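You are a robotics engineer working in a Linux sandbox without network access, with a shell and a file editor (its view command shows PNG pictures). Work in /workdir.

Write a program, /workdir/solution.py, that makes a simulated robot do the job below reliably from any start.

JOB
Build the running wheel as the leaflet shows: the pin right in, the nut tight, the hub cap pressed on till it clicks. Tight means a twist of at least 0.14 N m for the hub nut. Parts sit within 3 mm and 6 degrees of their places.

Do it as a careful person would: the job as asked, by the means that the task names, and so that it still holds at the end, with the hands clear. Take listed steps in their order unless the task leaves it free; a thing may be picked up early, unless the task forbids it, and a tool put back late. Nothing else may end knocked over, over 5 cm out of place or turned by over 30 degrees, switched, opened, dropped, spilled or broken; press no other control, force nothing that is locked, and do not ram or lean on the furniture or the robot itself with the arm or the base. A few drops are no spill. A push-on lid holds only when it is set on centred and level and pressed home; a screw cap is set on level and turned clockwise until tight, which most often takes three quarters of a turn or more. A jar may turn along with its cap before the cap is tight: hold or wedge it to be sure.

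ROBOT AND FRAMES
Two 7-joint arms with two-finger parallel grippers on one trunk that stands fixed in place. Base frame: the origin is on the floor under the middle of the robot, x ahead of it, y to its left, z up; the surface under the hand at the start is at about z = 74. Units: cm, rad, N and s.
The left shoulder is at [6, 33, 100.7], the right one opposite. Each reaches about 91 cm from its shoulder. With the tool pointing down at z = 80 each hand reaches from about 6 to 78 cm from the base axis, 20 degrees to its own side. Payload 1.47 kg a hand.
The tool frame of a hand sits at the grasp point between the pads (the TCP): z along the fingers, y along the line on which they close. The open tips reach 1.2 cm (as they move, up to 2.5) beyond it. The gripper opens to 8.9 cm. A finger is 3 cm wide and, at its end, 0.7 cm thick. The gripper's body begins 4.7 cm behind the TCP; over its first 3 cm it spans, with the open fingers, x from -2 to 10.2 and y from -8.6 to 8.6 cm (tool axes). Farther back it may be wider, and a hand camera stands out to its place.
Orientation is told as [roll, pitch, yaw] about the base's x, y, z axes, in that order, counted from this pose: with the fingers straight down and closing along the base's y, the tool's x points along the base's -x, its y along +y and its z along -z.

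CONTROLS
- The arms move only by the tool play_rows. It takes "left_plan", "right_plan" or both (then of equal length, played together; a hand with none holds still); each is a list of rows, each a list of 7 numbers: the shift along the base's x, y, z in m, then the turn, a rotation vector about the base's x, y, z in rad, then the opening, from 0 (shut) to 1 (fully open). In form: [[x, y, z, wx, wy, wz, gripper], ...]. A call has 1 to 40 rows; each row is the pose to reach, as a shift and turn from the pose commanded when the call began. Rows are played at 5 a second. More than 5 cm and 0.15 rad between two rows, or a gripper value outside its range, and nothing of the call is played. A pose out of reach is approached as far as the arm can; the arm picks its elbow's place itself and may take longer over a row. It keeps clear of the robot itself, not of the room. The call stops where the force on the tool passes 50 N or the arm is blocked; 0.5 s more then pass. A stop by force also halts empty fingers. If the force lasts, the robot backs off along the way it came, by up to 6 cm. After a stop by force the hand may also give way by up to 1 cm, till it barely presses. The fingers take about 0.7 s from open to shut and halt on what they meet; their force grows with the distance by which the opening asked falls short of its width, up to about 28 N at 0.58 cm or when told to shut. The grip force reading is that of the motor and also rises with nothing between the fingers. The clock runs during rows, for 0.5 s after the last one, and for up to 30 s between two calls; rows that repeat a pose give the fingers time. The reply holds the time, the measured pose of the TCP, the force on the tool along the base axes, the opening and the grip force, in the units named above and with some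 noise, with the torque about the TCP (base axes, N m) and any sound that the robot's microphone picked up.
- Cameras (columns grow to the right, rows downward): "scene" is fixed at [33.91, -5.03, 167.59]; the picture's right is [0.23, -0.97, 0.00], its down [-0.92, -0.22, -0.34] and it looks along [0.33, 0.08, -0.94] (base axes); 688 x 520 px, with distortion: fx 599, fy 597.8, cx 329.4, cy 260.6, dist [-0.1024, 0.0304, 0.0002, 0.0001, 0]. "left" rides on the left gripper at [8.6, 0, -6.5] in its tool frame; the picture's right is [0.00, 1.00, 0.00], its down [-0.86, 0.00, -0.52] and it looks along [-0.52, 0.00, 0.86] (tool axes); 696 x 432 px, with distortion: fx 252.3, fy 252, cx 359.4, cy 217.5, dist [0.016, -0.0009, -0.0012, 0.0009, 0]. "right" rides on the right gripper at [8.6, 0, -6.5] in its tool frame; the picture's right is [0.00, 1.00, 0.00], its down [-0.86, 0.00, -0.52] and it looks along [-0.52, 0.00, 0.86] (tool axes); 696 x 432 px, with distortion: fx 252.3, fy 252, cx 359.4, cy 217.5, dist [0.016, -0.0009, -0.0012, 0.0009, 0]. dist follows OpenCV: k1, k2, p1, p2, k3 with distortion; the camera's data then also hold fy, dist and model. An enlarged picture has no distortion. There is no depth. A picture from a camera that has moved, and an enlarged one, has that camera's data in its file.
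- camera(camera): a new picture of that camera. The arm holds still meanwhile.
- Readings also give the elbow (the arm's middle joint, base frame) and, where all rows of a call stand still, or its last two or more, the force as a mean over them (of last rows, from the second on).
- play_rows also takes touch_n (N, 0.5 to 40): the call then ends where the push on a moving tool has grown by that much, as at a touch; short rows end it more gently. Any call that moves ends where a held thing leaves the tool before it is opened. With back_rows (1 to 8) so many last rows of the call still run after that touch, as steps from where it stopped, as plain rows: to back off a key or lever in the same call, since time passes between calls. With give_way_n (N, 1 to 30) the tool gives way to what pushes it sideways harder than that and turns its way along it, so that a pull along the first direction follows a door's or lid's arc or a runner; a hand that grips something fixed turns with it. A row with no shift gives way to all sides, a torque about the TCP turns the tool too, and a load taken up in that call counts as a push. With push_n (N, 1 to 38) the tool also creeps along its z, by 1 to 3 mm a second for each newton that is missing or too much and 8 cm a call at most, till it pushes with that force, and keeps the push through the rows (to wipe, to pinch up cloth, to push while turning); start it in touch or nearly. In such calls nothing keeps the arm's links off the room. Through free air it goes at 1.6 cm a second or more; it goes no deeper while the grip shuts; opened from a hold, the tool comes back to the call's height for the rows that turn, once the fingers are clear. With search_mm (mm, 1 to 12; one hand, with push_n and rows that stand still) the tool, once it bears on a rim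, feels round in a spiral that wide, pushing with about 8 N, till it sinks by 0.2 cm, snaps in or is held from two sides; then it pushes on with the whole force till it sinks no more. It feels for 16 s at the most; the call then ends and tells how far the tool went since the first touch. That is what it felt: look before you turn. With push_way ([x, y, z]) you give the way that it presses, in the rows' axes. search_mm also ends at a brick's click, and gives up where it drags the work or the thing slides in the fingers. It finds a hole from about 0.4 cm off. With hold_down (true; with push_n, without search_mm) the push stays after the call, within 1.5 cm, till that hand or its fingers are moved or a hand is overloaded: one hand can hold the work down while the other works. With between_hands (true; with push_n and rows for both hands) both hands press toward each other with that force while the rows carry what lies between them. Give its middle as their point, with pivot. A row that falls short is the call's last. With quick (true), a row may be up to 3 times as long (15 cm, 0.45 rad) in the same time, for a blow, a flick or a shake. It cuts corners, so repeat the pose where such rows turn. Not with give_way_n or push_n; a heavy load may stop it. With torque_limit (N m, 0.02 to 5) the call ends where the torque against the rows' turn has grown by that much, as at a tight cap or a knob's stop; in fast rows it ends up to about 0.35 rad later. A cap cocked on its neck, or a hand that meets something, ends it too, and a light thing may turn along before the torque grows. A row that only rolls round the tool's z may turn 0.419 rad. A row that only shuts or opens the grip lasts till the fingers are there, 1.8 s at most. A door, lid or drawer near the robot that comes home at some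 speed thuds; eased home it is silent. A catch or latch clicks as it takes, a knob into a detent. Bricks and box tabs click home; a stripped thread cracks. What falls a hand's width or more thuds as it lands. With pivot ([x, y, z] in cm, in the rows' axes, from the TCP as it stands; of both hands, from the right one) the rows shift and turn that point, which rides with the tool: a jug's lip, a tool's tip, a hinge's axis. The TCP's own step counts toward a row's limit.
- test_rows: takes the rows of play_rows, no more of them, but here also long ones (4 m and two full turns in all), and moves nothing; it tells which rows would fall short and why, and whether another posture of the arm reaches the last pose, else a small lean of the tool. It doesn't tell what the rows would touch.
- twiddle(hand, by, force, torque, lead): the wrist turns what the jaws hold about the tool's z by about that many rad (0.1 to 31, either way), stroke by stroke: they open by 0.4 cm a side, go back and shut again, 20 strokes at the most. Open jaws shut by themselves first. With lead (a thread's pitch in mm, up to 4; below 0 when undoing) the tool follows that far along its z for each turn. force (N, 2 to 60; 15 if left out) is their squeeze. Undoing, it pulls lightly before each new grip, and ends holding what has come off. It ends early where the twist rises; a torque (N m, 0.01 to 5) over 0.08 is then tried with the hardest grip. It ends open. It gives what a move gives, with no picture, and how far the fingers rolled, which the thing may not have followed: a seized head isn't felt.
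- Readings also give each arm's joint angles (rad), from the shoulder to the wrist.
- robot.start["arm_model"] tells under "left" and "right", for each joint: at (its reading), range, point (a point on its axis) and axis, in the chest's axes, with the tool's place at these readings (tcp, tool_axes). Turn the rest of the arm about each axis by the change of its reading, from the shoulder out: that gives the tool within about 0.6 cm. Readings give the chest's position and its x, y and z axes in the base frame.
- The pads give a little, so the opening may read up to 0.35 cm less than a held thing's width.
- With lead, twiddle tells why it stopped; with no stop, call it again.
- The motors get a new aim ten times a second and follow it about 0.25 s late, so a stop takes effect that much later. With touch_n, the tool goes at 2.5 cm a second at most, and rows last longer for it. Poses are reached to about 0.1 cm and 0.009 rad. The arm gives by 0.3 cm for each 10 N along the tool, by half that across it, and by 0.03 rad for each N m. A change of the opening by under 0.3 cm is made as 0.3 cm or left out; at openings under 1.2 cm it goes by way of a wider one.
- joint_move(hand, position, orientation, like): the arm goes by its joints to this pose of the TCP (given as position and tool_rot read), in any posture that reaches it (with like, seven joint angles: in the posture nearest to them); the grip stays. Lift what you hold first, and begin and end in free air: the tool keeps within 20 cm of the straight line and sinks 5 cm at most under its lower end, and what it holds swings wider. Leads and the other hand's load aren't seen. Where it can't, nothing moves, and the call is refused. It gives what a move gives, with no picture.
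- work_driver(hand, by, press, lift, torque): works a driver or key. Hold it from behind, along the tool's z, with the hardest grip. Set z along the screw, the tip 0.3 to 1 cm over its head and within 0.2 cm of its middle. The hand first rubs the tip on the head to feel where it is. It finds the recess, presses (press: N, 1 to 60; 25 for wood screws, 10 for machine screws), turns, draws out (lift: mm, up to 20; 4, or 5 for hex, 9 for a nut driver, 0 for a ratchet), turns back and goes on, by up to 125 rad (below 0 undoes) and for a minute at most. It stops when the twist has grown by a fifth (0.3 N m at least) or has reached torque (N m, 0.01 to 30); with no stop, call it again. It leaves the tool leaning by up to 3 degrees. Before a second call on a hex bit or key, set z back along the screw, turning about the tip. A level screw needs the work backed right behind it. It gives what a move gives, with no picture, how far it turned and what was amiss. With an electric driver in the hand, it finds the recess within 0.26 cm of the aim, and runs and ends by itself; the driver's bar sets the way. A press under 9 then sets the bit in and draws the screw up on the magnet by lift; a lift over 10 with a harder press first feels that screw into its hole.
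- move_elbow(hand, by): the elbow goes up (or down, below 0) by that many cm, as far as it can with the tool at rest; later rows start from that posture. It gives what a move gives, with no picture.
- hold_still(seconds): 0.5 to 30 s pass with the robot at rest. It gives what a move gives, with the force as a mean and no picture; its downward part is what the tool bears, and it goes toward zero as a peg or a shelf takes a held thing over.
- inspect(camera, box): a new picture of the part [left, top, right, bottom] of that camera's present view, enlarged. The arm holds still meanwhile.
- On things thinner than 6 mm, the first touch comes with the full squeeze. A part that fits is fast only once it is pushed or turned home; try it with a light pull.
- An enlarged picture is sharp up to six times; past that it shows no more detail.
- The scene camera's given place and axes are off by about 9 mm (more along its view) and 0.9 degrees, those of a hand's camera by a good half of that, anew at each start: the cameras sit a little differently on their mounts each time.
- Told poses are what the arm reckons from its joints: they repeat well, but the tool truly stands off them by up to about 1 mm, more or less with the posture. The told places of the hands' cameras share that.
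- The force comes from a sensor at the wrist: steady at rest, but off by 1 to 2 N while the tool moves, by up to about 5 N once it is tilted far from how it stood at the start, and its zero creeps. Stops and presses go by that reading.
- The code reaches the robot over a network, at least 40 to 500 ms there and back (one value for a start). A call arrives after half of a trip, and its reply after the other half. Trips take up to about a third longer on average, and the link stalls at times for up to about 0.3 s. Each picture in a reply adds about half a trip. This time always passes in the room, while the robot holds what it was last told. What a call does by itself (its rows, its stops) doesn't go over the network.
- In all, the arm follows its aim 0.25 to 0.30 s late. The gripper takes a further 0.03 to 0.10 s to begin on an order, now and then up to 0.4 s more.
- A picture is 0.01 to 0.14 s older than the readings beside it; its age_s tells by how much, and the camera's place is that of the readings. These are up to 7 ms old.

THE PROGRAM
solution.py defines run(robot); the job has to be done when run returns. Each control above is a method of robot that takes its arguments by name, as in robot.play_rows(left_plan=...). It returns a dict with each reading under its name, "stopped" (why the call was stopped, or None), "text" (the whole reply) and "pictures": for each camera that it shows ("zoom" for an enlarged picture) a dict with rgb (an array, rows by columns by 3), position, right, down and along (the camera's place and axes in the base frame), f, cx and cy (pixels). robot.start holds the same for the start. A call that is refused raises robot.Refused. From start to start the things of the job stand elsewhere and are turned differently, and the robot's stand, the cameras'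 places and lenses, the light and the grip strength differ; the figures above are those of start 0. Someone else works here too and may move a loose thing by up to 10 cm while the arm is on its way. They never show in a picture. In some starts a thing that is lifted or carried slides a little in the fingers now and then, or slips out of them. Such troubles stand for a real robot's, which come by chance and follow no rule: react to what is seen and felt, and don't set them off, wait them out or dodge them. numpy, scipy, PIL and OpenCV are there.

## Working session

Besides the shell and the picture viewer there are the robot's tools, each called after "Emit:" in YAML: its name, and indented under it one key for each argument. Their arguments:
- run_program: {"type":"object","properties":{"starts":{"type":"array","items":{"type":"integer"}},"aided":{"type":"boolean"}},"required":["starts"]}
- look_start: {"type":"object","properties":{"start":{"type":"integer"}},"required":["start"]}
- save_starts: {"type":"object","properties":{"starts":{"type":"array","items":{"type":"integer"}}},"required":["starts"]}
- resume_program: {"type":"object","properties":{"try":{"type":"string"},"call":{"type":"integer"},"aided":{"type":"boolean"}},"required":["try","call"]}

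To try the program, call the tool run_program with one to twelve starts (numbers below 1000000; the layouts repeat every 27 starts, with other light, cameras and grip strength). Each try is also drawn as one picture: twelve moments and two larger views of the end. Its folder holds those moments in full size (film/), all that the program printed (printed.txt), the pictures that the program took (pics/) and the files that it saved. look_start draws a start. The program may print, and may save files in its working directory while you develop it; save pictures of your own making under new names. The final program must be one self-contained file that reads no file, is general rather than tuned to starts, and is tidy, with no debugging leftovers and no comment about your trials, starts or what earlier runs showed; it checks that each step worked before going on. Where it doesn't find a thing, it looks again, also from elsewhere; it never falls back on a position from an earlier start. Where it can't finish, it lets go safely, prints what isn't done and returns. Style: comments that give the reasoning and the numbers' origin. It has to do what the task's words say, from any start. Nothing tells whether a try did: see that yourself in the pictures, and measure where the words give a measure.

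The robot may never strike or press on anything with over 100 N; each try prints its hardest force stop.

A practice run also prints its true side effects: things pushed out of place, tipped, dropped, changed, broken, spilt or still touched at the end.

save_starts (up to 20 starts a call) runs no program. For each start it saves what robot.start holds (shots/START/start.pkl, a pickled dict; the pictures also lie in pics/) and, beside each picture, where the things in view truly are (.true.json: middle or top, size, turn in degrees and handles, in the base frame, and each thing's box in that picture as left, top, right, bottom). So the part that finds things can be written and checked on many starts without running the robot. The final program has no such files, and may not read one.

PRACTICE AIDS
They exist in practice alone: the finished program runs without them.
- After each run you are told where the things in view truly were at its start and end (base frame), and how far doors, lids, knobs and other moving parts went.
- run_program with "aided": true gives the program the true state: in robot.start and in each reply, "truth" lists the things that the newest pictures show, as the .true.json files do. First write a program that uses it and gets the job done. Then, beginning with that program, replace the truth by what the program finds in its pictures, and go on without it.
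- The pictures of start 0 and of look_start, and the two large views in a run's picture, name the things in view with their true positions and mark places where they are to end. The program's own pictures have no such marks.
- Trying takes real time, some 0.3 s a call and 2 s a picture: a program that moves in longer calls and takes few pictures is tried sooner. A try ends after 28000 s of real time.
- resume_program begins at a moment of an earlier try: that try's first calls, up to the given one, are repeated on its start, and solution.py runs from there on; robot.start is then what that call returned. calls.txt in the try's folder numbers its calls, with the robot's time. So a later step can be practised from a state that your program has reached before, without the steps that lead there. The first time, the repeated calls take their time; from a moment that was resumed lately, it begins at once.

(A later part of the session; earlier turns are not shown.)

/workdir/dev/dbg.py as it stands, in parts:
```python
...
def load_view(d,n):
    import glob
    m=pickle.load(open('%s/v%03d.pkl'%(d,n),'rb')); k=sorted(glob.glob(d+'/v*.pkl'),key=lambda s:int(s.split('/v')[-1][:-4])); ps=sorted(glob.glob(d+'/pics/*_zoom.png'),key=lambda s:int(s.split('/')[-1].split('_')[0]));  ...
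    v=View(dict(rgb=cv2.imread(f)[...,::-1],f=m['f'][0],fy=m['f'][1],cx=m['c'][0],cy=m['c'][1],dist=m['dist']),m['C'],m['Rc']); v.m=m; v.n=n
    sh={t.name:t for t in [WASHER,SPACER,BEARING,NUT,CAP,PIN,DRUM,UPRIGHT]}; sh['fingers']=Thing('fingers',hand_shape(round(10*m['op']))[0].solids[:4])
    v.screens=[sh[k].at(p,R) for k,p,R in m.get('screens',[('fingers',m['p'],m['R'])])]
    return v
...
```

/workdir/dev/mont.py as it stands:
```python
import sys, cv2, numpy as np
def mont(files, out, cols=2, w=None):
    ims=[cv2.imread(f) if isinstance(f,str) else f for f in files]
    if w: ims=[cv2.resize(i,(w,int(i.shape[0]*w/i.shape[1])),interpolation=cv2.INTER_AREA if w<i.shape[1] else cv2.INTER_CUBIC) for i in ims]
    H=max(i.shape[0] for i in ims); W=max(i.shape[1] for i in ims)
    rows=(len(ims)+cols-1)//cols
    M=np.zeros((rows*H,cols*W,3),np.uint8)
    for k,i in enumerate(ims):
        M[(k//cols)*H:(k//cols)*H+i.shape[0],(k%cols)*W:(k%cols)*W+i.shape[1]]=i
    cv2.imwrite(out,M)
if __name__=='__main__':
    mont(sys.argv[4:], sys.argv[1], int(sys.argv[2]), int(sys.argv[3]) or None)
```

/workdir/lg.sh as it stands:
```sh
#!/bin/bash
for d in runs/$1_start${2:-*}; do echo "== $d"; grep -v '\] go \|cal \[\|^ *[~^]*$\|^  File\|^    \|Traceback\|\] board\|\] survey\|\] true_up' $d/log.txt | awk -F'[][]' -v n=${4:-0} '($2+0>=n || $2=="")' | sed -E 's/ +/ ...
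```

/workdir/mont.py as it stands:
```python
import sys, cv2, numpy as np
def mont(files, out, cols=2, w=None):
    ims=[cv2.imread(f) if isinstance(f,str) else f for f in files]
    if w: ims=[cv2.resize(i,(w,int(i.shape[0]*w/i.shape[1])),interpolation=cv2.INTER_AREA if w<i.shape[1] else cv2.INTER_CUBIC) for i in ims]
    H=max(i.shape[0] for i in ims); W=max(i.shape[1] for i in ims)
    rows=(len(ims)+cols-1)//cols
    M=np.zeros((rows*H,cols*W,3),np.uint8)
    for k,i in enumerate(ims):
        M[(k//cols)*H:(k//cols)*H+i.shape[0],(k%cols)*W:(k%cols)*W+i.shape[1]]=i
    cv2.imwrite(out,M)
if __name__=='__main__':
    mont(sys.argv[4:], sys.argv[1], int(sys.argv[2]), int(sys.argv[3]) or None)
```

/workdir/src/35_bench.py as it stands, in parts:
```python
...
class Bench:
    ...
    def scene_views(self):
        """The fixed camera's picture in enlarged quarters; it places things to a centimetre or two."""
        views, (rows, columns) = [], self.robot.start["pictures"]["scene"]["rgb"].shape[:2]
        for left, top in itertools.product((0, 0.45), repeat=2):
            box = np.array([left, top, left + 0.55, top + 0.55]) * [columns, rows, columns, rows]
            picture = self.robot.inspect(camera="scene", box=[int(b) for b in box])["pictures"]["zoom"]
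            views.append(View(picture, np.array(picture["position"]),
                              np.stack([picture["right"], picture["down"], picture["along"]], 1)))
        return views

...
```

```bash
cd /workdir && cat src/28_poses.py src/27_colour.py; sed -n 1,187p src/25_shapes.py
```

```text
# ---------------------------------------------------------------- how a loose thing lies

SURE = 0.55     # the least share of its outline that a thing must show to count as found
FAIR = 0.47     # the same for a second look, and for wood that is seen against wood
THERE = 0.38    # and to count as being there at all; bare table or board gives under 0.2


def rough_pose(shape, p, way):
    """A thing's likely pose from the middle of its patch of colour and the direction of that patch's length."""
    if shape.name == "foot":
        R = frame(way * np.sign(way[1]), Z)
        return shape.at(p + R @ [4, 0, -0.6], R)
    if shape.name == "upright":
        way = way * np.sign(way[0])
        return shape.at(p - 7.3 * way - 0.4 * Z, frame(np.cross(Z, way), way))
    return shape.at(p - 3.3 * Z * (shape.name == "drum"), np.eye(3))


def close_up(thing):
    """Where to aim at a thing, how many cm the picture is to span, and from how far."""
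    middle, size, distance = {"foot": ((-4, 0, 1), 22, 30), "upright": ((-2, 0, 7.5), 20, 28), "drum": ((0, 0, 3), 25, 32),
                              "pin": ((0, 0, 0), 16, 24)}.get(thing.name, ((0, 0, 0), 7, 22))
    return thing.point(*middle), size, distance


def trial_poses(guess, middle, views):
    """Groups of poses in which a thing may lie about this middle, the likelier group first."""
    if guess.name in ("foot", "upright"):
        ends = [guess, guess.at(guess.p - middle).carried(middle, turn(Z, 180))]
        yield from ([end] for end in ends)
        if guess.name == "upright":     # after a fall it may be propped on its axle, on its side or face down
            turns = [(end.point(0, 0, 7.3) + rise * Z, end.R @ turn(Z, roll) @ turn(Y, slope)) for end in ends
                     for roll, slope, rise in ((101, 0, 0), (-101, 0, 0), (180, 27, 2))]
            yield [guess.at(p - 7.3 * R[:, 2], R) for p, R in turns]
    elif guess.name == "drum":
        yield [guess]
        yield [guess]       # once more, free to tilt: it may rest on the board's edge
        turns = [turn(Z, yaw) @ turn(Y, 90) for yaw in range(0, 360, 20)]       # after a fall it may stand on its tread
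        yield [guess.at(middle * [1, 1, 0] + (TABLE_Z + 9.9) * Z - 3.1 * R[:, 2], R) for R in turns]
    elif guess.name == "pin":
        # The red head is known; the shaft is tried all round it, level or sloping over an edge.
        turns = np.array([turn(Z, yaw) @ turn(Y, 90 - slope) for yaw in range(0, 360, 3) for slope in range(-16, 21, 4)])
        lines = np.concatenate([line for solid in guess.solids for line in solid.lines(-30 * X)])
        outlines = middle + np.einsum("mij,nkj->mnki", turns, lines)
        score = sum(support(view, view.tones, outlines, 0.15) for view in views)
        for _ in range(3):
            best = turns[np.argmax(score)]
            score[turns[:, :, 2] @ best[:, 2] > 0.98] = 0
            yield [guess.at(middle, best)]
    else:
        both = guess.name == "cap"      # the only one whose two ends differ
        yield [guess.at(middle, turn(Y, tilt)) for tilt in (0, 180)[:1 + both]]
        yield [guess.at(middle, turn(Z, yaw) @ turn(Y, tilt)) for tilt, yaws in (
            (90, range(0, 180 + 180 * both, 30)), (20, range(0, 360, 60)), (155, range(0, 360 * both, 60)),
            (42, range(0, 360 * (guess.name in ("washer", "bearing")), 45))) for yaw in yaws]


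def fit_loose(guess, middle, views, others):
    """The pose that explains the most edge, and the share of the outline that it explains."""
    sweep = {"foot": [2.5, 2.5, 0], "upright": [2, 2, 1], "drum": [2.5, 2.5, 1], "pin": None}.get(guess.name, [0.8] * 3)
    results = []
    for k, group in enumerate(trial_poses(guess, middle, views)):
        # Round parts mostly stand level. Glints can mimic a tilt, so a tilted pose has to fit clearly better.
        level = k == 0 and guess.name in BORE
        for trial in group:
            thing, share = trial.fit(views, [1, 1, 1] + [0.3 if level else 12] * 3, others, sweep=sweep)
            results.append((thing.merit(views, share + 0.13 * level), share, thing))
        _, share, thing = max(results, key=lambda result: result[0])
        if share > 0.8:
            break
    return thing, share


# ---------------------------------------------------------------- finding things by their colour

CELL = 0.1      # cm to a pixel of a top view

# What each thing's patch of colour is like from above: its area (cm2), its length, its height over the
# table, and the width of specks and of gaps that do not count (cm).
PATCH = {"board": (1300, 68, 0.9, 1.5, 0.3), "foot": (192, 15.5, 2.5, 0.8, 0.3), "upright": (53, 14.8, 3.0, 0.8, 0.3),
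         "drum": (290, 21, 4.0, 0.3, 2.0), "pin": (3.3, 2.1, 1.5, 0.5, 0.3), "washer": (4.7, 2.55, 2.0, 0.4, 0.3),
         "spacer": (2.4, 1.8, 1.5, 0.4, 0.3), "bearing": (1.4, 1.75, 2.3, 0.1, 0.3), "nut": (7.0, 3.1, 1.8, 0.4, 0.3),
         "cap": (2.6, 1.8, 1.8, 0.3, 0.3)}


def coloured(view, name):
    """The pixels that have this thing's colour. Light and exposure differ from picture to picture, so colours
    are taken as multiples of the board's, or failing that of the table's, which is (2.2, 1.7, 1.45) boards."""
    rgb = blur(view.rgb, 0.7)
    r, g, b = rgb.transpose(2, 0, 1)
    board = (r < 1.05 * g) & (r > 0.72 * g) & (b < 1.1 * g) & (r < 0.7 * np.percentile(r, 92))    # dull green
    light = np.median(rgb[board], 0) if board.mean() > 0.1 else np.median(rgb, (0, 1)) / [2.2, 1.7, 1.45]
    r, g, b = (rgb / light).transpose(2, 0, 1)
    if name == "board":
        return board & (g < 1.35)
    if name == "spacer":                                            # black, without a shadow's green
        return (g < 0.42) | ((g < 1.1) & (r > 1.07 * g) & (b > 0.9 * g))
    if name in ("pin", "bearing"):                                  # red head, red seal
        return (r > 1.1) & (g < 0.55 * r)
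    if name in ("cap", "drum"):                                     # mint
        return (g > 0.6) & (g > np.where(g > 1.4, 1, 1.13) * r) & (b > 1.06 * r)
    if name == "nut":                                               # yellow
        return (g > 0.7) & (b < 0.42 * g)
    if name == "washer":                                            # white
        return (b > 1.8) & (b > 0.98 * g) & (g < 1.02 * r)
    return (r > 1.1 * g) & (g > 1.1) & (b > 0.45 * g) & (b < 0.8 * g)      # beech wood


def patches(views, name):
    """The patches on the table that could be this thing: for each how unlike it is, its middle, and the
    direction of its length. The views are laid over each other, as a big thing may fill more than one."""
    area, length, height, speck, gap = PATCH[name]
    corner = np.array([20, -45, TABLE_Z + height])      # of the 80 x 105 cm that the arms can reach
    coarse = corner + np.stack(np.meshgrid(np.arange(80) + 0.5, np.arange(105) + 0.5, 0), -1)[:, :, 0]
    mask = np.zeros((round(105 / CELL), round(80 / CELL)), np.uint8)
    for view in views:
        uv = cv2.resize(view.pixel(coarse).astype(np.float32), mask.shape[::-1])
        mask |= (sample(coloured(view, name).astype(np.float32), uv) > 0.5) & view.shows(uv)
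    for operation, width in ((cv2.MORPH_OPEN, speck), (cv2.MORPH_CLOSE, gap)):
        mask = cv2.morphologyEx(mask, operation, cv2.getStructuringElement(cv2.MORPH_ELLIPSE, (round(width / CELL),) * 2))
    dbg_mask(name, mask)  #DBG
    _, labels, stats, _ = cv2.connectedComponentsWithStats(mask)
    misfit = np.abs(np.log(stats[:, 4] * CELL ** 2 / area))
    for k in np.flatnonzero(misfit[1:] < 1) + 1:
        middle, sides, degrees = cv2.minAreaRect(np.argwhere(labels == k)[:, ::-1].astype(np.float32))
        unlike = misfit[k] + 2 * abs(np.log((max(sides) + 1) * CELL / length))
        if unlike < 1.2:
            yield unlike, corner + CELL * np.r_[middle, 0], turn(Z, degrees + 90 * (sides[1] > sides[0])) @ X


# ---------------------------------------------------------------- shapes

class Box:
    def __init__(self, x, y, z):
        self.low, self.high = np.sort(np.array([x, y, z], float), 1).T

    def distance(self, points):
        """Below zero inside; outside it is never more than the true distance."""
        return np.maximum(self.low - points, points - self.high).max(-1)

    def lines(self, eye=None, step=0.3):
        corners = np.array(list(itertools.product(*zip(self.low, self.high))))
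        return [segment(a, b, n=int(min(4 + norm(a - b) / step, 40))) for a, b in itertools.combinations(corners, 2)
                if np.count_nonzero(a - b) == 1]

    def skin(self, step):
        sides = [np.linspace(a, b, 2 + int((b - a) / step)) for a, b in zip(self.low, self.high)]
        points = np.stack(np.meshgrid(*sides), -1).reshape(-1, 3)
        return points[self.distance(points) > -1e-6]


class Tube:
    """A cylinder or cone about the line from `at` along `axis`, between two heights on it."""

    def __init__(self, radii, heights, hole=-9.0, at=(0, 0, 0), axis=Z):
        self.radii, self.heights, self.hole = np.broadcast_to(radii, 2), np.array(heights, float), hole
        self.at, self.axis = np.array(at, float), axis

    def distance(self, points):
        h = (points - self.at) @ self.axis
        r = np.sqrt(np.maximum(((points - self.at) ** 2).sum(-1) - h * h, 0))
        return np.maximum(np.maximum(self.heights[0] - h, h - self.heights[1]),
                          np.maximum(r - np.interp(h, self.heights, self.radii), self.hole - r))

    def lines(self, eye):
        """The two straight sides of its silhouette, if it shows any from there."""
        toward, (r, r2), (h, h2) = eye - self.at, self.radii, self.heights
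        aside = across(toward, self.axis)
        cosine = (r + (r2 - r) * (toward @ self.axis - h) / (h2 - h)) / (norm(aside) + 1e-9)
        if abs(cosine) >= 1:
            return []
        outs = [rotation(self.axis * side * np.arccos(cosine)) @ unit(aside) for side in (-1, 1)]
        n = min(2 + int(7 * (h2 - h) * norm(aside) / norm(toward)), 30)
        return [segment(self.at + h * self.axis + r * out, self.at + h2 * self.axis + r2 * out, n=n) for out in outs]

    def skin(self, step):
        return np.concatenate([circle(np.interp(h, self.heights, self.radii), h, self.at, self.axis, step)[:, 0]
                               for h in np.linspace(*self.heights, 2 + int(np.ptp(self.heights) / step))])


class Thing:
    """A rigid thing at the pose (p, R): solids, and further edges that show on them, in its own frame."""

    def __init__(self, name, solids, marks=(), p=np.zeros(3), R=np.eye(3)):
        self.name, self.solids, self.marks, self.p, self.R = name, list(solids), list(marks), np.array(p, float), R

    def at(self, p, R=None):
        return Thing(self.name, self.solids, self.marks, p, self.R if R is None else R)

    def carried(self, p, R):
        """Where it is, if its pose is told in the frame (p, R)."""
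        return self.at(p + R @ self.p, R @ self.R)

    def within(self, p, R):
        """Its pose, told in the frame (p, R)."""
        return self.at((self.p - p) @ R, R.T @ self.R)

    def point(self, *local):
        return self.p + self.R @ np.array(local, float)

    def distance(self, points):
        local = (points - self.p) @ self.R
        return functools.reduce(np.minimum, (solid.distance(local) for solid in self.solids), np.full(local.shape[:-1], 99))

    def skin(self, step=0.5):
        return self.p + np.concatenate([solid.skin(step) for solid in self.solids]) @ self.R.T

    def outline(self, view, others=()):
        """The edges that a camera sees of it, past itself and past other things."""
        eye = (view.C - self.p) @ self.R
        lines = self.p + np.concatenate(self.marks + [l for solid in self.solids for l in solid.lines(eye)]) @ self.R.T
        start, way = lines[:, :1], unit(view.C - lines[:, :1])
        seen = self.distance(start + way * np.geomspace(0.05, 12, 36)[:, None]).min(1) > -0.012
        for other in [*others, *(screen for screen in view.screens if screen.name != self.name)]:
            seen &= other.distance(start + way * np.arange(0.3, min(norm(eye) - 3, 20), 0.3)[:, None]).min(1, initial=1) > 0.03
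        return lines[seen] if seen.any() else lines[:1]

    def fit(self, views, slack, others=(), about=None, **options):
        """The thing moved onto its edges in these views, and the share of its outline that was found.
        The slack is that of the point `about`, or else of its origin."""
        options["image"] = {"pin": lambda view: view.dulled(self.point(0, 0, -4)),
                            "hole": lambda view: view.tones.mean(2)}.get(self.name)
        start = (self.p if about is None else about, np.eye(3))
        local = self.within(*start)
        pose, share = locate(views, lambda view, p, R: local.carried(p, R).outline(view, others), start, slack, **options)
        return local.carried(*pose), share

    def merit(self, views, share):
        """A figure by which to choose among fitted poses. Even a wrong pose finds faint edges for a third of
        its outline and more, so the contrast that the outline accounts for is counted too."""
        contrast = 0
        for view in views:
            outline = self.outline(view)
            uv, normal = normals(view, outline[None])
            length = np.linalg.norm(view.pixel(outline[:, 1]) - uv[0], axis=1)
            contrast += strength(sample(view.tones, uv - 1.5 * normal) - sample(view.tones, uv + 1.5 * normal))[0] @ length
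        return (share - 0.35) * np.sqrt(contrast)


ROUNDING = 0.02     # edges are rounded, so they show that far inside the sharp corner


def ring(name, radius, height, *marks):
    """A part with an 8.5 mm bore about its z, with the origin in its middle."""
    ends = (ROUNDING - height / 2, height / 2 - ROUNDING)
    return Thing(name, [Tube(radius, ends, 0.425)], [circle(r, h) for r in (radius, 0.425, *marks) for h in ends])


# The parts, as measured in enlarged pictures. Round parts go on with their -z ahead.
WASHER = ring("washer", 1.285, 0.4)
SPACER = ring("spacer", 0.775, 1.2)
BEARING = ring("bearing", 1.07, 0.7, 0.612, 0.9)
NUT = ring("nut", 1.455, 1.4)
CAP = Thing("cap", [Tube(0.89, (-0.8, 0.5)), Tube((0.89, 0.45), (0.5, 0.8))],
            [circle(0.89, -0.8), circle(0.43, -0.8), circle(0.89, 0.5)])
PIN = Thing("pin", [Tube(0.78, (-1, 1)), Tube(0.3, (-6.95, -1)), Tube((0.17, 0.3), (-7.2, -6.95))],
            [circle(0.77, -1), circle(0.77, 0.98), circle(0.3, -6.95, step=0.05), circle(0.17, -7.2)])
DRUM = Thing("drum", [Tube(9.45, (0, 6.2), 9.1), Tube(9.45, (0, 0.35), 1.11), Tube(1.67, (0, 1.6), 1.11),
                      Tube(1.11, (0.4, 1.2), 0.453)],
             [circle(9.45, 0), circle(9.45, 6.2), circle(9.1, 6.2), circle(9.1, 0.35),
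              circle(1.67, 1.6), circle(1.11, 1.6), circle(0.453, 1.2)])
# Where each part's bore begins and ends on its z; the drum's runs through the web between its bearing pockets.
BORE = {"washer": (-0.2, 0.2), "spacer": (-0.6, 0.6), "bearing": (-0.35, 0.35), "drum": (0.4, 1.2),
        "nut": (-0.7, 0.7), "cap": (-0.8, 0.8)}

# Foot and upright share one frame once they are joined: its origin is the floor of the socket, z runs up
# the upright, and the axle points along -x.
FACE, AXLE_TIP, AXLE_HEIGHT = -0.7, -7.1, 12.55
SOCKET_TOP, SOCKET_SIDE, PIN_HEIGHT = 3.4, 3.2, 1.8
AXLE_END = Thing("axle", [Tube(0.4, (AXLE_TIP + 0.12, AXLE_TIP + 1.6), at=Z * AXLE_HEIGHT, axis=X)],
                 [circle(0.28, AXLE_TIP, Z * AXLE_HEIGHT, X, 0.07)])
UPRIGHT = Thing("upright", [Box((-0.66, 0.66), (-1.76, 1.76), (0.04, 14.56)),      # its edges are rounded
                            Tube(0.4, (AXLE_TIP + 0.12, FACE), at=Z * AXLE_HEIGHT, axis=X)],
                AXLE_END.marks)
FOOT = Thing("foot", [Box((-10.5, 2.5), (-7.5, 7.5), (-1, 0)),
                      Box((-1.8, 1.8), (-SOCKET_SIDE, SOCKET_SIDE), (0, SOCKET_TOP))],
             Box((-0.72, 0.72), (-1.83, 1.83), (SOCKET_TOP - 1, SOCKET_TOP)).lines()
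             + [circle(0.35, side * SOCKET_SIDE, Z * PIN_HEIGHT, Y) for side in (-1, 1)])
STAND = Thing("stand", FOOT.solids + UPRIGHT.solids, UPRIGHT.marks)
# The pin's holes are all that shows well where wood lies before wood. Their z points out of the wood, and their
# outline runs clockwise, so that only a step from dark inside to light outside counts.
HOLE = Thing("hole", [], [circle(0.34, 0, axis=-Z, step=0.07)])

# The workplace. What stands on and round the board is told from the middle of its top.
TABLE_Z, BOARD_TOP, PEG_SHOULDER = 74.0, 0.9, 0.8
TABLE = Thing("table", [Box((25, 130), (-80, 80), (0, TABLE_Z))])
BOARD = Thing("board", [Box((-14.5, 14.5), (-34, 34), (-BOARD_TOP, 0))])
FIXTURES = Thing("fixtures",
                 [Tube(0.7, (0, PEG_SHOULDER), at=(x, y, 0)) for x in (1.5, 7.5) for y in (-21.5, -28)]
                 + [Box((x - 0.5, x + 0.5), (-16.1, -10.9), (0, 1.3)) for x in (-2.55, 5.6)]      # upright's cradle
                 + [Box((-12.2, -10.2), (-13.35, -12.45), (0, 1.45)),                            # pin's rest
                    Box((-11.7, -10.7), (-19.45, -18), (0, 0.45))])
WALL = -62
KEEP_OUT = [Thing("basket and wall", [Box((-2.8, 23), (WALL, -36), (-1, 7.5)), Box((0, 21), (-60, -39), (0, 11)),
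                                      Box((-80, 80), (-80, WALL), (-1, 90))]),
            Thing("leaflet", [Box((0, 40), (-26, 26), (-9, 0))], p=(18.6, 0, -BOARD_TOP), R=turn(Y, -55))]


def fingertips(opening):
    """How far the tips stand beyond the TCP: they swing on 5 cm links, furthest out at an opening of 2.1 cm."""
    return np.sqrt(25 - (opening / 2 - 1.05) ** 2) - 2.47


@functools.lru_cache(None)
def hand_shape(millimetres):
    """The gripper in its tool frame at an opening, and points on its skin, closer together on the fingers."""
    half, tip = millimetres / 20, fingertips(millimetres / 10)
    fingers = [Box((-wide, wide), (side * half, side * (half + thick)), (tip - back, tip - front))
               for side in (-1, 1) for wide, thick, back, front in ((1.45, 0.75, 0.8, 0), (1.6, 1.3, 4.3, 0.8))]
    span = 5 + 0.8 * half
    body = [Box((-1.6, 1.6), (side * half, side * (half + 3.4)), (tip - 7, tip - 4.3)) for side in (-1, 1)]
    body += [Box((-2.2, 3.75), (-span, span), (-7.7, -4.7)), Box((-3.75, 3.75), (-5.2, 5.2), (-14, -7.7)),
             Box((-6.1, 0), (-3.5, 3.5), (-12.3, -8)), Box((7.3, 10.8), (-2.6, 2.6), (-10.2, -6)),     # box, camera
             Tube(4.8, (-28, -14))]
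    return Thing("hand", fingers + body), np.concatenate([Thing("", fingers).skin(0.4), Thing("", body).skin(1.4)])
```

```bash
cd /workdir && grep -E '^\[(93[2-9]|94[0-4])\]' runs/038_start2719/moves.txt | sed -E 's/ q\[[^]]*\]//; s/ el\[[^]]*\]//; s/ +/ /g' | cut -c1-260; for d in runs/03[678]_start*; do echo -n "${d#runs/} "; grep -E 'above nut' $d/log.txt | sed -E 's/.*\(([0-9]+) yaw.*/\1/' | tr '\n' ' '; grep -E '\] pull' $d/log.txt | awk '{printf "pull %s ",$4}'; echo; done; ls runs/038_start2719/f8[458]*.jpg
```

```text
[932] 1450.3 r p[ 42.02 -20.05 103.02] z[ 0. 0. -1.] y[-0. -1. -0.] op 4.03 F[-0.3 0.8 -0.1] T[-0.12 -0.04 0.02] Lp[ 39.98 41.95 102.98] LF[-0.6 -0.2 0.2]
[933] 1451.1 l p[ 39.98 41.96 102.98] z[ 0. 0. -1.] y[-0. -1. -0.] op 6.01 F[-0.42 0.1 0.4 ] T[-0.04 -0.07 0. ] 
[934] 1453.8 l p[66.83 10.4 99.17] z[ 0.08 0. -1. ] y[-0.01 -1. -0. ] op 6.05 F[-1.2 2.5 10.2] T[0.06 0.13 0.02] 
[935] 1454.9 l p[66.84 10.35 98.94] z[ 0.07 0. -1. ] y[-0.01 -1. -0. ] op 6.44 F[-2.57 5.05 14.12] T[0.16 0.16 0.01] 
[937] 1457.5 l p[69.53 11.49 98.51] z[ 0.1 0.05 -0.99] y[ 0.01 -1. -0.05] op 5.98 F[-1.7 6.8 4.6] T[ 0.05 0.02 -0.08] stopped in row 2 (left hand): the force on the tool passed its limit at 64 N (the readings are from after the stop); the commanded pose is now
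[938] 1458.9 l p[69.66 11.05 98.43] z[ 0.1 0.04 -0.99] y[ 0.01 -1. -0.04] op 6.05 F[-0.4 2.6 4.1] T[ 0.16 0.06 -0.02] stopped in row 2 (left hand): the force on the tool changed by as much as was asked; the commanded pose now lies on the row's line, as far alo
[939] 1460.8 l p[69.48 11.12 98.42] z[ 0.1 0.03 -0.99] y[ 0.01 -1. -0.02] op 0.00 F[-0.44 4.39 7.19] T[-0.04 0.01 0. ] stopped in row 1 (left hand): the held thing left the tool; the commanded pose is now the measured one
[940] 1461.8 l p[69.48 11.13 98.38] z[ 0.1 0.03 -1. ] y[ 0.01 -1. -0.02] op 0.00 F[-0.2 0.04 0.37] T[-0.02 -0.05 0. ] 
[941] 1463.4 l p[69.48 11.13 98.38] z[ 0.1 0.03 -1. ] y[ 0.01 -1. -0.02] op 6.01 F[-0.24 0.04 0.38] T[ 0. -0.02 0. ] 
[942] 1464.4 l p[ 69.47 11.1 104.4 ] z[ 0.1 0.03 -1. ] y[ 0.01 -1. -0.02] op 6.01 F[-0.1 0.4 0.2] T[-0.07 0.01 -0.02] 
[943] 1465.6 l p[ 67.49 17.14 108.41] z[ 0.1 0.03 -1. ] y[ 0.01 -1. -0.02] op 6.01 F[-0.2 0.2 0.2] T[-0.03 -0.01 0. ] 
[944] 1468.1 l p[ 39.99 42.02 103.01] z[ 0. -0. -1.] y[-0. -1. 0.] op 6.01 F[-0.5 0.3 0.7] T[-0.06 -0.06 -0.01] 
036_start2703 [512] above nut [ 58.65 -11.32  75.6 ] tilt 0.0 yaw -0.0 share 0.73 err [ 0.05 -0.02  0.  ] (true tilt 0 yaw 40.0) pull [ 
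036_start2705 [527] above nut [ 60.38 -20.98  75.6 ] tilt 0.0 yaw -0.0 share 0.69 err [-0.02 -0.08 -0.  ] (true tilt 0 yaw -16.0) pull [4.78 
036_start2706 
036_start2714 [651] above nut [ 63.21 -23.1   75.6 ] tilt 0.0 yaw -0.0 share 0.71 err [-0.09  0.1   0.  ] (true tilt 0 yaw 179.0) pull [ 
036_start2716 [565] above nut [ 66.39 -23.57  75.61] tilt 0.0 yaw -0.0 share 0.66 err [0.09 0.03 0.01] (true tilt 0 yaw 63.0) pull [ 
036_start2718 [587] above nut [ 56.11 -15.67  75.61] tilt 0.0 yaw -0.0 share 0.70 err [ 0.01 -0.07  0.01] (true tilt 0 yaw -62.0) pull [7.91 
036_start2725 
036_start2726 [570] above nut [ 60.49 -25.94  74.86] tilt 16.8 yaw -97.1 share 0.66 err [-0.11 -0.14 -0.04] (true tilt 19 yaw 15.0) [587] above nut [ 61.   -28.06  74.7 ] tilt 0.0 yaw -0.0 share 0.80 err [-0.   -0.06  0.  ] (true tilt 0 yaw 14.0) pull [7.24 
037_start2700 [587] above nut [ 57.01 -24.39  75.6 ] tilt 0.0 yaw -0.0 share 0.73 err [ 0.01  0.01 -0.  ] (true tilt 0 yaw -70.0) pull -6.13 
037_start2704 [538] above nut [ 56.89 -25.4   75.6 ] tilt 0.0 yaw -0.0 share 0.68 err [-0.11  0.    0.  ] (true tilt 0 yaw -4.0) [557] above nut [ 56.95 -25.4   75.61] tilt 0.0 yaw -0.0 share 0.66 err [-0.05  0.    0.01] (true tilt 0 yaw 2.0) pull -7.12 
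037_start2706 [596] above nut [ 65.26 -10.79  75.6 ] tilt 0.0 yaw -0.0 share 0.75 err [-0.04  0.11 -0.  ] (true tilt 0 yaw -77.0) pull -6.37 
037_start2707 [569] above nut [ 62.66 -29.57  75.61] tilt 0.0 yaw -0.0 share 0.68 err [ 0.06 -0.17  0.01] (true tilt 0 yaw -77.0) pull -6.33 
037_start2708 [557] above nut [ 55.45 -26.19  74.71] tilt 0.0 yaw -0.0 share 0.67 err [-0.05  0.01  0.01] (true tilt 0 yaw 32.0) [581] above nut [42.69 -4.8  74.7 ] tilt 0.0 yaw -0.0 share 0.82 err [-0.01 -0.    0.  ] (true tilt 0 yaw 32.0) pull -5.31 
037_start2711 [644] above nut [ 60.58 -18.22  75.61] tilt 0.0 yaw -0.0 share 0.66 err [-0.02 -0.12  0.01] (true tilt 0 yaw -142.0) pull -5.74 
037_start2714 [651] above nut [ 63.21 -23.12  75.6 ] tilt 0.0 yaw -0.0 share 0.72 err [-0.09  0.08  0.  ] (true tilt 0 yaw 179.0) pull -5.31 
037_start2715 [604] above nut [ 56.28 -14.5   75.6 ] tilt 0.0 yaw -0.0 share 0.73 err [-0.12 -0.    0.  ] (true tilt 0 yaw -115.0) pull -6.86 
037_start2720 
037_start2722 [583] above nut [ 71.29 -23.38  75.61] tilt 0.0 yaw -0.0 share 0.62 err [-0.01 -0.08  0.01] (true tilt 0 yaw 135.0) pull -6.58 
037_start2725 [607] above nut [ 64.98 -18.03  75.6 ] tilt 0.0 yaw -0.0 share 0.73 err [-0.02 -0.03  0.  ] (true tilt 0 yaw -118.0) [636] above nut [ 64.95 -11.54  75.6 ] tilt 0.0 yaw -0.0 share 0.75 err [-0.05 -0.04  0.  ] (true tilt 0 yaw -120.0) pull -7.00 
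037_start2726 [630] above nut [ 60.51 -25.95  74.97] tilt 16.9 yaw -85.8 share 0.67 err [ 0.01 -0.15  0.07] (true tilt 19 yaw 15.0) pull -7.37 
038_start2701 [601] above nut [ 62.16 -24.24  75.6 ] tilt 0.0 yaw -0.0 share 0.70 err [ 0.06 -0.04  0.  ] (true tilt 0 yaw 116.0) pull -7.22 
038_start2702 
038_start2709 
038_start2710 [670] above nut [ 58.49 -18.69  75.6 ] tilt 0.0 yaw -0.0 share 0.71 err [-0.01  0.01  0.  ] (true tilt 0 yaw -90.0) pull -5.28 
038_start2712 
038_start2713 
038_start2717 [583] above nut [ 56.1  -24.53  75.6 ] tilt 0.0 yaw -0.0 share 0.63 err [-0.    0.07  0.  ] (true tilt 0 yaw -45.0) [609] above nut [55.76  9.31 75.61] tilt 0.0 yaw -0.0 share 0.63 err [0.06 0.01 0.01] (true tilt 0 yaw -64.0) [632] above nut [42.68 -4.86 74.71] tilt 0.0 yaw -0.0 share 0.76 err [-0.02  0.04  0.01] (true tilt 0 yaw 115.0) pull -6.12 
038_start2719 [852] above nut [ 55.58 -16.81  75.6 ] tilt 0.0 yaw -0.0 share 0.68 err [-0.12 -0.01 -0.  ] (true tilt 0 yaw 43.0) [880] above nut [ 52.28 -19.21  75.6 ] tilt 0.0 yaw 0.0 share 0.59 err [-0.02 -0.01 -0.  ] (true tilt 180 yaw -142.0) [986] above nut [42.46 -4.75 74.7 ] tilt 0.0 yaw 0.0 share 0.61 err [0.16 0.05 0.  ] (true tilt 180 yaw -165.0) [1091] above nut [42.62 -4.67 74.71] tilt 0.0 yaw -0.0 share 0.61 err [0.12 0.03 0.01] (true tilt 180 yaw 175.0) pull -0.75 pull -0.45 pull -0.88 pull -0.00 pull -0.03 pull -0.62 
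038_start2720 [517] above nut [ 59.15 -18.88  75.61] tilt 0.0 yaw -0.0 share 0.70 err [-0.05  0.02  0.01] (true tilt 0 yaw 124.0) pull -8.38 
038_start2721 [543] above nut [ 61.85 -13.93  75.6 ] tilt 0.0 yaw 0.0 share 0.77 err [-0.15  0.07 -0.  ] (true tilt 0 yaw 172.0) pull -4.91 
038_start2723 
038_start2724 
runs/038_start2719/f845.jpg
runs/038_start2719/f848.jpg
runs/038_start2719/f852.jpg
runs/038_start2719/f880.jpg
runs/038_start2719/f887.jpg
```

```bash
cd /workdir && rm -f v/a.png; python3 - <<'E'
import sys; sys.path.insert(0,'dev')
import glob,cv2,numpy as np
d='runs/038_start2719'
k=sorted(glob.glob(d+'/v*.pkl'),key=lambda s:int(s.split('/v')[-1][:-4])); ps=sorted(glob.glob(d+'/pics/*_zoom.png'),key=lambda s:int(s.split('/')[-1].split('_')[0]))
ns=[int(s.split('/v')[-1][:-4]) for s in k]; print(len(k),len(ps),[n for n in ns if 840<n<935])
print(ps[-3:])
E
cat crop.py
```

```text
202 222 [845, 848, 852, 859, 864, 867, 870, 873, 876, 880, 887, 893, 896, 928, 931]
['runs/038_start2719/pics/1289_zoom.png', 'runs/038_start2719/pics/1298_zoom.png', 'runs/038_start2719/pics/1302_zoom.png']
import sys,cv2,numpy as np,glob
from mont import mont
# crop.py cols width size files...  (centre crops on the magenta overlay)
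cols,w=int(sys.argv[1]),int(sys.argv[2]); fs=[]
for k,f in enumerate(sys.argv[3:]):
    im=cv2.imread(f); m=(im[...,0]>180)&(im[...,2]>180)&(im[...,1]<90); ys,xs=np.nonzero(m)
    if len(xs)>5:
        cx,cy=(xs.min()+xs.max())//2,(ys.min()+ys.max())//2; h=max(np.ptp(xs),np.ptp(ys))//2+25
        lab=im[:28,:130].copy(); im=np.pad(im,((h,h),(h,h),(0,0)))[cy:cy+2*h,cx:cx+2*h]; im=cv2.resize(im,(w,w),interpolation=cv2.INTER_CUBIC); im[:28,:130]=lab
    else: im=cv2.resize(im,(w,w))
    fs.append('v/k%d.png'%k); cv2.imwrite(fs[-1],im)
mont(fs,'v/a.png',cols,w)
```

```bash
cd /workdir && rm -f v/a.png; cd runs/038_start2719; for n in 845 848 852 873 876 880 928 931; do ls pics/ | grep -E "^$n|^0*$n" ; done; ls pics | sed -n '100,130p' | tr '\n' ' '; grep -n -E '^(845|848|852|873|876|880)\b' calls.txt | cut -c1-150
```

```text
848_scene.json
848_scene.png
928_zoom.json
928_zoom.png
1132_zoom.png 1135_zoom.json 1135_zoom.png 1141_zoom.json 1141_zoom.png 114_zoom.json 114_zoom.png 1150_zoom.json 1150_zoom.png 1153_zoom.json 1153_zoom.png 1165_zoom.json 1165_zoom.png 1168_zoom.json 1168_zoom.png 1174_zoom.json 1174_zoom.png 1183_zoom.json 1183_zoom.png 1187_zoom.json 1187_zoom.png 1190_zoom.json 1190_zoom.png 1199_right.json 1199_right.png 1201_right.json 1201_right.png 1203_right.json 1203_right.png 1206_right.json 1206_right.png 845:845 1308.5 s inspect
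848:848 1311.6 s inspect
852:852 1315.4 s inspect
873:873 1344.0 s inspect
876:876 1347.2 s inspect
880:880 1354.1 s inspect
```

```bash
cd /workdir && cat dev/lib.py | head -60; cat > dev/pic.py <<'E'
# pic.py dir cols width n... : the program's zoom pictures by call number
import sys,glob,json,cv2,numpy as np,pickle
sys.path.insert(0,'/workdir')
from mont import mont
def path(d,n):
    k=sorted(int(s.split('/v')[-1][:-4]) for s in glob.glob(d+'/v*.pkl')); m=pickle.load(open('%s/v%03d.pkl'%(d,n),'rb'))
    ps=sorted(glob.glob(d+'/pics/*_zoom.json'),key=lambda s:int(s.split('/')[-1].split('_')[0]))
    ps=[p for p in ps if json.load(open(p))['position'][2]<150]
    return ps[k.index(n)-len(k)][:-4]+'png'
if __name__=='__main__':
    fs=[]
    for a in sys.argv[3:]:
        r,s,n=a.split(':'); fs.append(path('/workdir/runs/%s_start%s'%(r,s),int(n)))
    mont(fs,'/workdir/v/a.png',int(sys.argv[1]),int(sys.argv[2]))
E
rm -f v/a.png; python3 dev/pic.py 3 520 038:2719:845 038:2719:848 038:2719:852 038:2719:873 038:2719:876 038:2719:880 038:2719:887 038:2719:928 038:2719:931
```

```text
import glob as _g
exec(''.join(open(f).read() for f in sorted(_g.glob('/workdir/src/*.py')))+open('/workdir/dev/dbg.py').read())
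DBG['echo']=True
from mont import mont
class Fake(Arm):
    def __init__(s,vs,side): s.vs=list(vs); s.side=side; s.camera_at,s.camera_axes=CAMERA_AT,CAMERA_AXES
    def enlarge(s,box): return s.vs.pop(0)
def dataset(st):
    d='runs/020_start%d'%st; arms={}; DBG['echo']=False
    for side,ns in (('right',(4,5)),('left',(7,8))):
        arms[side]=a=Fake([load_view(d,n) for n in ns],side); a.calibrate()
    DBG['echo']=True
    meta,T=pickle.load(open(d+'/meta.pkl','rb')); out=[]
    for n,name,t in meta:
        v=load_view(d,n); v.C,v.R=arms[v.m['side']].eye(v.m['p'],v.m['R']); out.append((v,name,t))
    return out,T
exec(open('/workdir/dev/e5.py').read())
def offline(path):
    class Rb: Refused=KeyError
    r=Rb(); r.start=pickle.load(open('/workdir/shots/0/start.pkl','rb')); b=restore(r,path); DBG['rob']=None
    for a in b.left,b.right: put(a,*b.rest_pose(a)); a.opening=a.grip
    return b
def put(a,p,R): a.p,a.R=np.array(p,float),R; a.q=a.posture(a.p,R)
```

View /workdir/v/a.png

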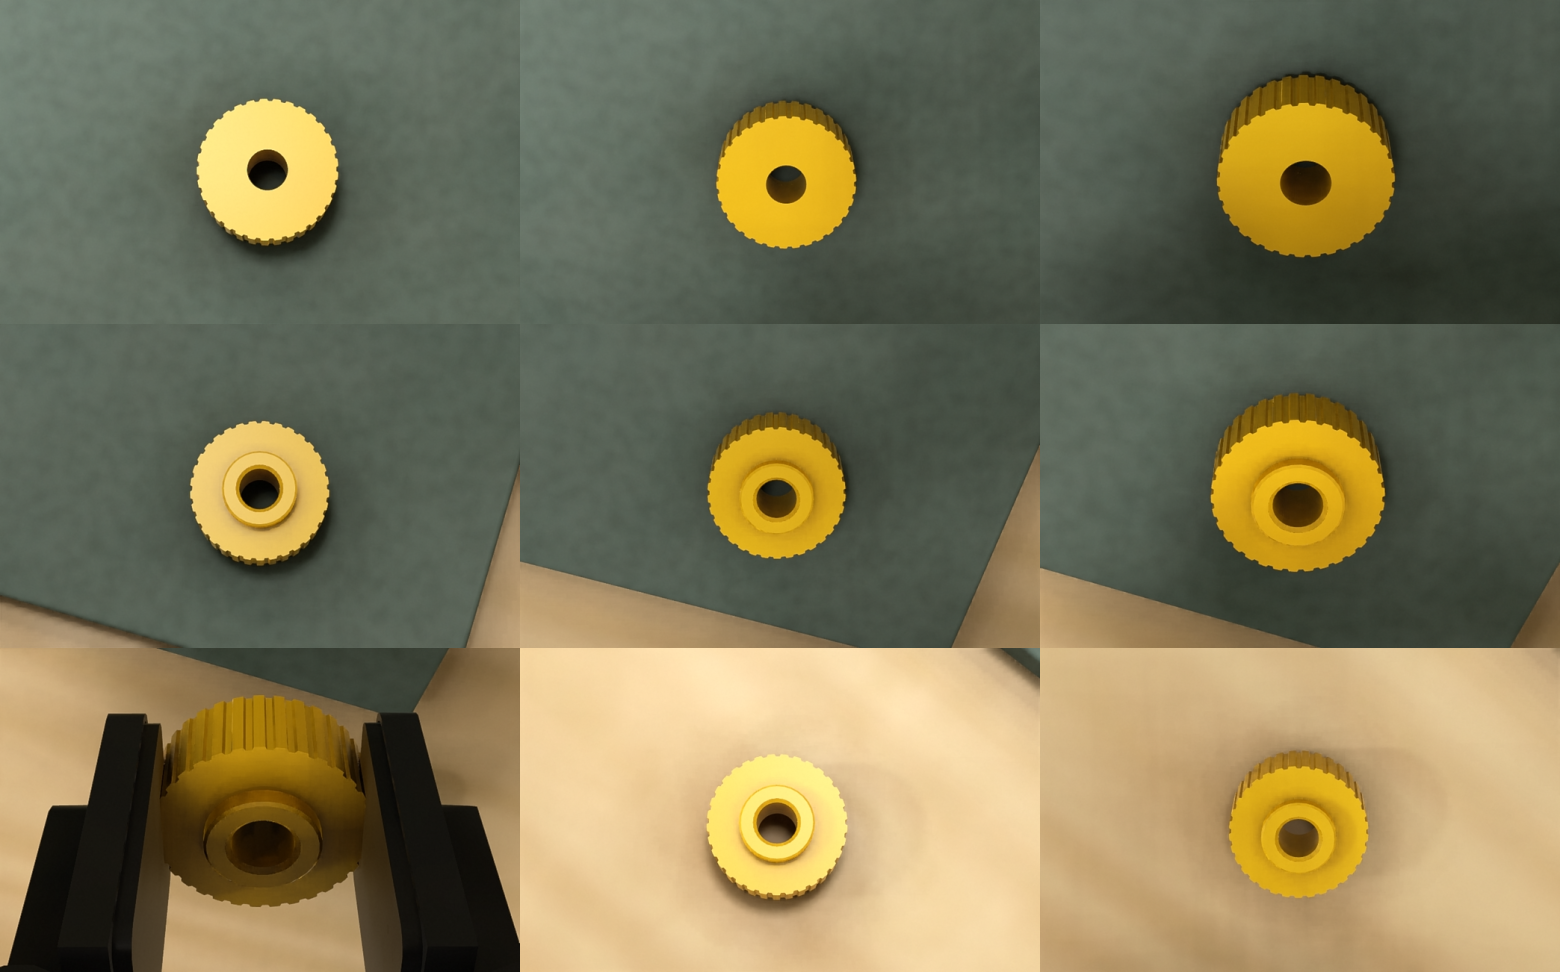

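```bash
cd /workdir; grep -H -E '(examine|above) (washer|spacer|bearing|nut|cap)' runs/03[4678]_start*/log.txt | grep -E '\((true tilt )?(1[678][0-9]) yaw' | sed -E 's/runs.//; s/_start/:/; s/.log.txt:\[/:/; s/\] / /' | awk '{print $1,$2,$3}' | tr '\n' ';'; echo; for s in 2702 2709; do ./lg.sh 038 $s 150 55 | grep -v refused | head -22; done
```

```text
034:42:263 examine spacer;034:42:290 above spacer;036:2703:584 examine cap;036:2703:588 above cap;036:2705:600 examine cap;036:2705:604 above cap;036:2725:251 examine washer;036:2725:273 examine washer;036:2725:607 examine washer;036:2725:618 examine washer;036:2725:625 examine washer;036:2725:632 examine washer;036:2725:639 examine washer;036:2725:646 examine washer;037:2714:212 examine washer;037:2714:216 above washer;037:2714:239 examine washer;037:2714:273 above washer;037:2714:334 examine spacer;037:2714:338 above spacer;038:2717:248 examine spacer;038:2717:252 above spacer;038:2719:867 examine nut;038:2719:876 examine nut;038:2719:880 above nut;038:2719:931 examine nut;038:2719:950 examine nut;038:2719:986 above nut;038:2719:1035 examine nut;038:2719:1053 examine nut;038:2719:1091 above nut;038:2719:1144 examine nut;038:2719:1162 examine nut;038:2719:1181 examine nut;038:2719:1199 examine nut;038:2723:238 examine washer;038:2723:249 examine washer;038:2723:266 examine washer;038:2723:281 examine washer;038:2723:297 examine washer;038:2723:313 examine washer;038:2723:329 examine washer;038:2723:345 examine washer;038:2723:362 examine washer;038:2723:377 examine washer;038:2723:392 examine washer;038:2723:407 examine washer;038:2723:423 examine washer;038:2723:440 examine washer;038:2723:457 examine washer;038:2723:474 examine washer;038:2723:489 examine washer;038:2723:504 examine washer;038:2723:521 examine washer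;038:2723:536 examine washer;038:2723:553 examine washer;038:2723:570 examine washer;038:2723:586 examine washer;038:2723:603 examine washer;038:2723:620 examine washer;038:2723:636 examine washer;038:2723:653 examine washer;038:2723:670 examine washer;038:2723:685 examine washer;038:2723:702 examine washer;038:2723:717 examine washer;038:2723:733 examine washer;038:2723:748 examine washer;038:2723:765 examine washer;038:2723:782 examine washer;038:2723:799 examine washer;038:2723:816 examine washer;038:2723:833 examine washer;038:2723:850 examine washer;038:2723:866 examine washer;038:2723:881 examine washer;038:2723:896 examine washer;038:2723:913 examine washer;038:2723:928 examine washer;038:2723:944 examine washer;038:2723:961 examine washer;038:2723:977 examine washer;038:2723:994 examine washer;038:2723:1011 examine washer;038:2724:422 examine spacer;038:2724:455 above spacer;
== runs/038_start2702
[55] FORCED DROP upright [65.91 -7.71 87.59]
[59] T wheel upright [72.4, -9.0, 79.2] -111.00 20
[59] TROUBLE forced drop
[68] examine foot [67.77 9.41 75.73] tilt 0.2 yaw 0.0 share 0.71 err [-0.23 0.1 -0.16] (0 yaw -90.0)
[75] examine upright [56.14 -8.37 76.63] tilt 89.1 yaw -2.3 share 0.54 err [-8.83 3.49 -2.95] (20 yaw -111.0)
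[84] examine upright [64.49 2.01 74.06] tilt 61.0 yaw 90.5 share 0.48 err [-7.85 18.95 -4.39] (20 yaw -111.0)
[96] examine upright [ 79.29 -11.82 77.58] tilt 90.3 yaw 158.5 share 0.62 err [-1.06 -3.1 -2.11] (20 yaw -111.0)
[96] grip upright z [ 0.03 0.08 -1. ] y [-0.93 0.37 0. ] depth 0.35 gap 1.40
[100] above upright [ 79.04 -11.27 77.76] tilt 90.0 yaw 159.0 share 0.44 err [-1.31 -2.6 -1.9 ] (20 yaw -111.0)
[100] TROUBLE the upright is not where it was
[107] examine foot [67.78 9.4 75.72] tilt 0.3 yaw 0.1 share 0.71 err [-0.22 0.09 -0.18] (0 yaw -90.0)
[114] examine upright [ 78.7 -12.64 76.51] tilt 89.7 yaw 158.6 share 0.56 err [-0.27 -0.35 -5.79] (20 yaw -111.0)
[115] nudge upright [-0.87 -0.5 0. ] 0 90 0.30
[131] examine upright [63.78 -6.82 76.06] tilt 90.0 yaw -21.3 share 0.62 err [-2.16 -1.35 -6.2 ] (20 yaw -111.0)
[132] nudge upright [-1. 0. 0.] 25 180 -0.30
[145] examine upright [65.03 -7.97 76.1 ] tilt 89.7 yaw -16.9 share 0.55 err [-0.6 -1.84 -6.16] (23 yaw -106.0)
[154] examine upright [ 79.05 -11.99 75.63] tilt 89.3 yaw 164.6 share 0.58 err [-0.3 -0.88 -0.29] (23 yaw -106.0)
[155] nudge upright [-0.87 -0.5 0. ] 0 180 0.30
[169] examine upright [ 77.48 -14.89 75.17] tilt 93.3 yaw 165.5 share 0.51 err [ 0.24 -1.07 -5.12] (40 yaw -97.0)
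[178] examine upright [ 63.32 -11.53 75.39] tilt 90.1 yaw -6.7 share 0.64 err [-0.06 -0.22 -4.08] (40 yaw -97.0)
[179] nudge upright [-0.5 -0.87 0. ] 25 90 -0.30
== runs/038_start2709
[56] FORCED DROP upright [70.66 9.42 93.31]
[60] T wheel upright [80.0, 9.5, 80.9] -88.00 28
[60] TROUBLE forced drop
[69] examine foot [73.03 9.41 75.61] tilt 0.2 yaw 0.0 share 0.72 err [ 0.03 0.11 -0.28] (0 yaw -90.0)
[75] examine upright [74.47 2.38 76.62] tilt 92.9 yaw 115.1 share 0.49 err [-5.81 0.75 -5.53] (28 yaw -88.0)
[91] examine upright [62.5 3.6 75.54] tilt 89.9 yaw 0.1 share 0.62 err [-10.21 -5.82 -2.16] (28 yaw -88.0)
[92] TROUBLE neither hand can get at the upright
[98] examine foot [73.04 9.37 75.75] tilt 0.2 yaw 0.1 share 0.64 err [ 0.04 0.06 -0.15] (0 yaw -90.0)
[105] examine upright [77.12 2.85 74.45] tilt 90.4 yaw 180.0 share 0.66 err [-10.17 -9.75 -7.25] (28 yaw -88.0)
[106] TROUBLE neither hand can get at the upright
[112] examine foot [73.03 9.37 75.71] tilt 0.1 yaw 0.2 share 0.67 err [ 0.03 0.06 -0.19] (0 yaw -90.0)
[118] examine upright [77.23 2.87 74.6 ] tilt 91.7 yaw 179.9 share 0.66 err [-10.06 -9.75 -7.12] (28 yaw -88.0)
[119] TROUBLE neither hand can get at the upright
[125] examine foot [73.03 9.38 75.72] tilt 0.3 yaw 0.1 share 0.67 err [ 0.03 0.07 -0.18] (0 yaw -90.0)
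[131] examine upright [75.5 3.86 74.76] tilt 88.3 yaw 180.0 share 0.73 err [-11.89 -4.7 -8.98] (28 yaw -88.0)
[132] TROUBLE neither hand can get at the upright
[138] examine foot [73.05 9.4 75.65] tilt 0.2 yaw 0.1 share 0.65 err [ 0.06 0.09 -0.24] (0 yaw -90.0)
[144] examine upright [62.54 3.62 75.21] tilt 90.6 yaw 0.3 share 0.80 err [-10.19 -5.81 -8.96] (28 yaw -88.0)
[145] TROUBLE neither hand can get at the upright
[151] examine foot [73.03 9.4 75.6 ] tilt 0.2 yaw 0.0 share 0.70 err [ 0.03 0.1 -0.28] (0 yaw -90.0)
[158] examine upright [60.77 2.86 74.28] tilt 91.5 yaw -0.1 share 0.75 err [-11.9 -3.54 -6.09] (28 yaw -88.0)
```

```bash
cd /workdir && rm -f v/a.png; python3 dev/pic.py 4 400 037:2714:334 037:2714:338 038:2724:422 038:2724:455 037:2714:212 037:2714:273 038:2723:238 038:2713:$(grep 'examine washer' runs/038_start2713/log.txt | sed -n 2p | sed -E 's/^\[([0-9]+).*/\1/') 038:2702:96 038:2702:114 038:2709:75 038:2709:91 038:2719:466 038:2719:620 038:2723:80 038:2712:$(grep 'examine drum' runs/038_start2712/log.txt | tail -1 | sed -E 's/^\[([0-9]+).*/\1/')
```

```text
(no output)
```

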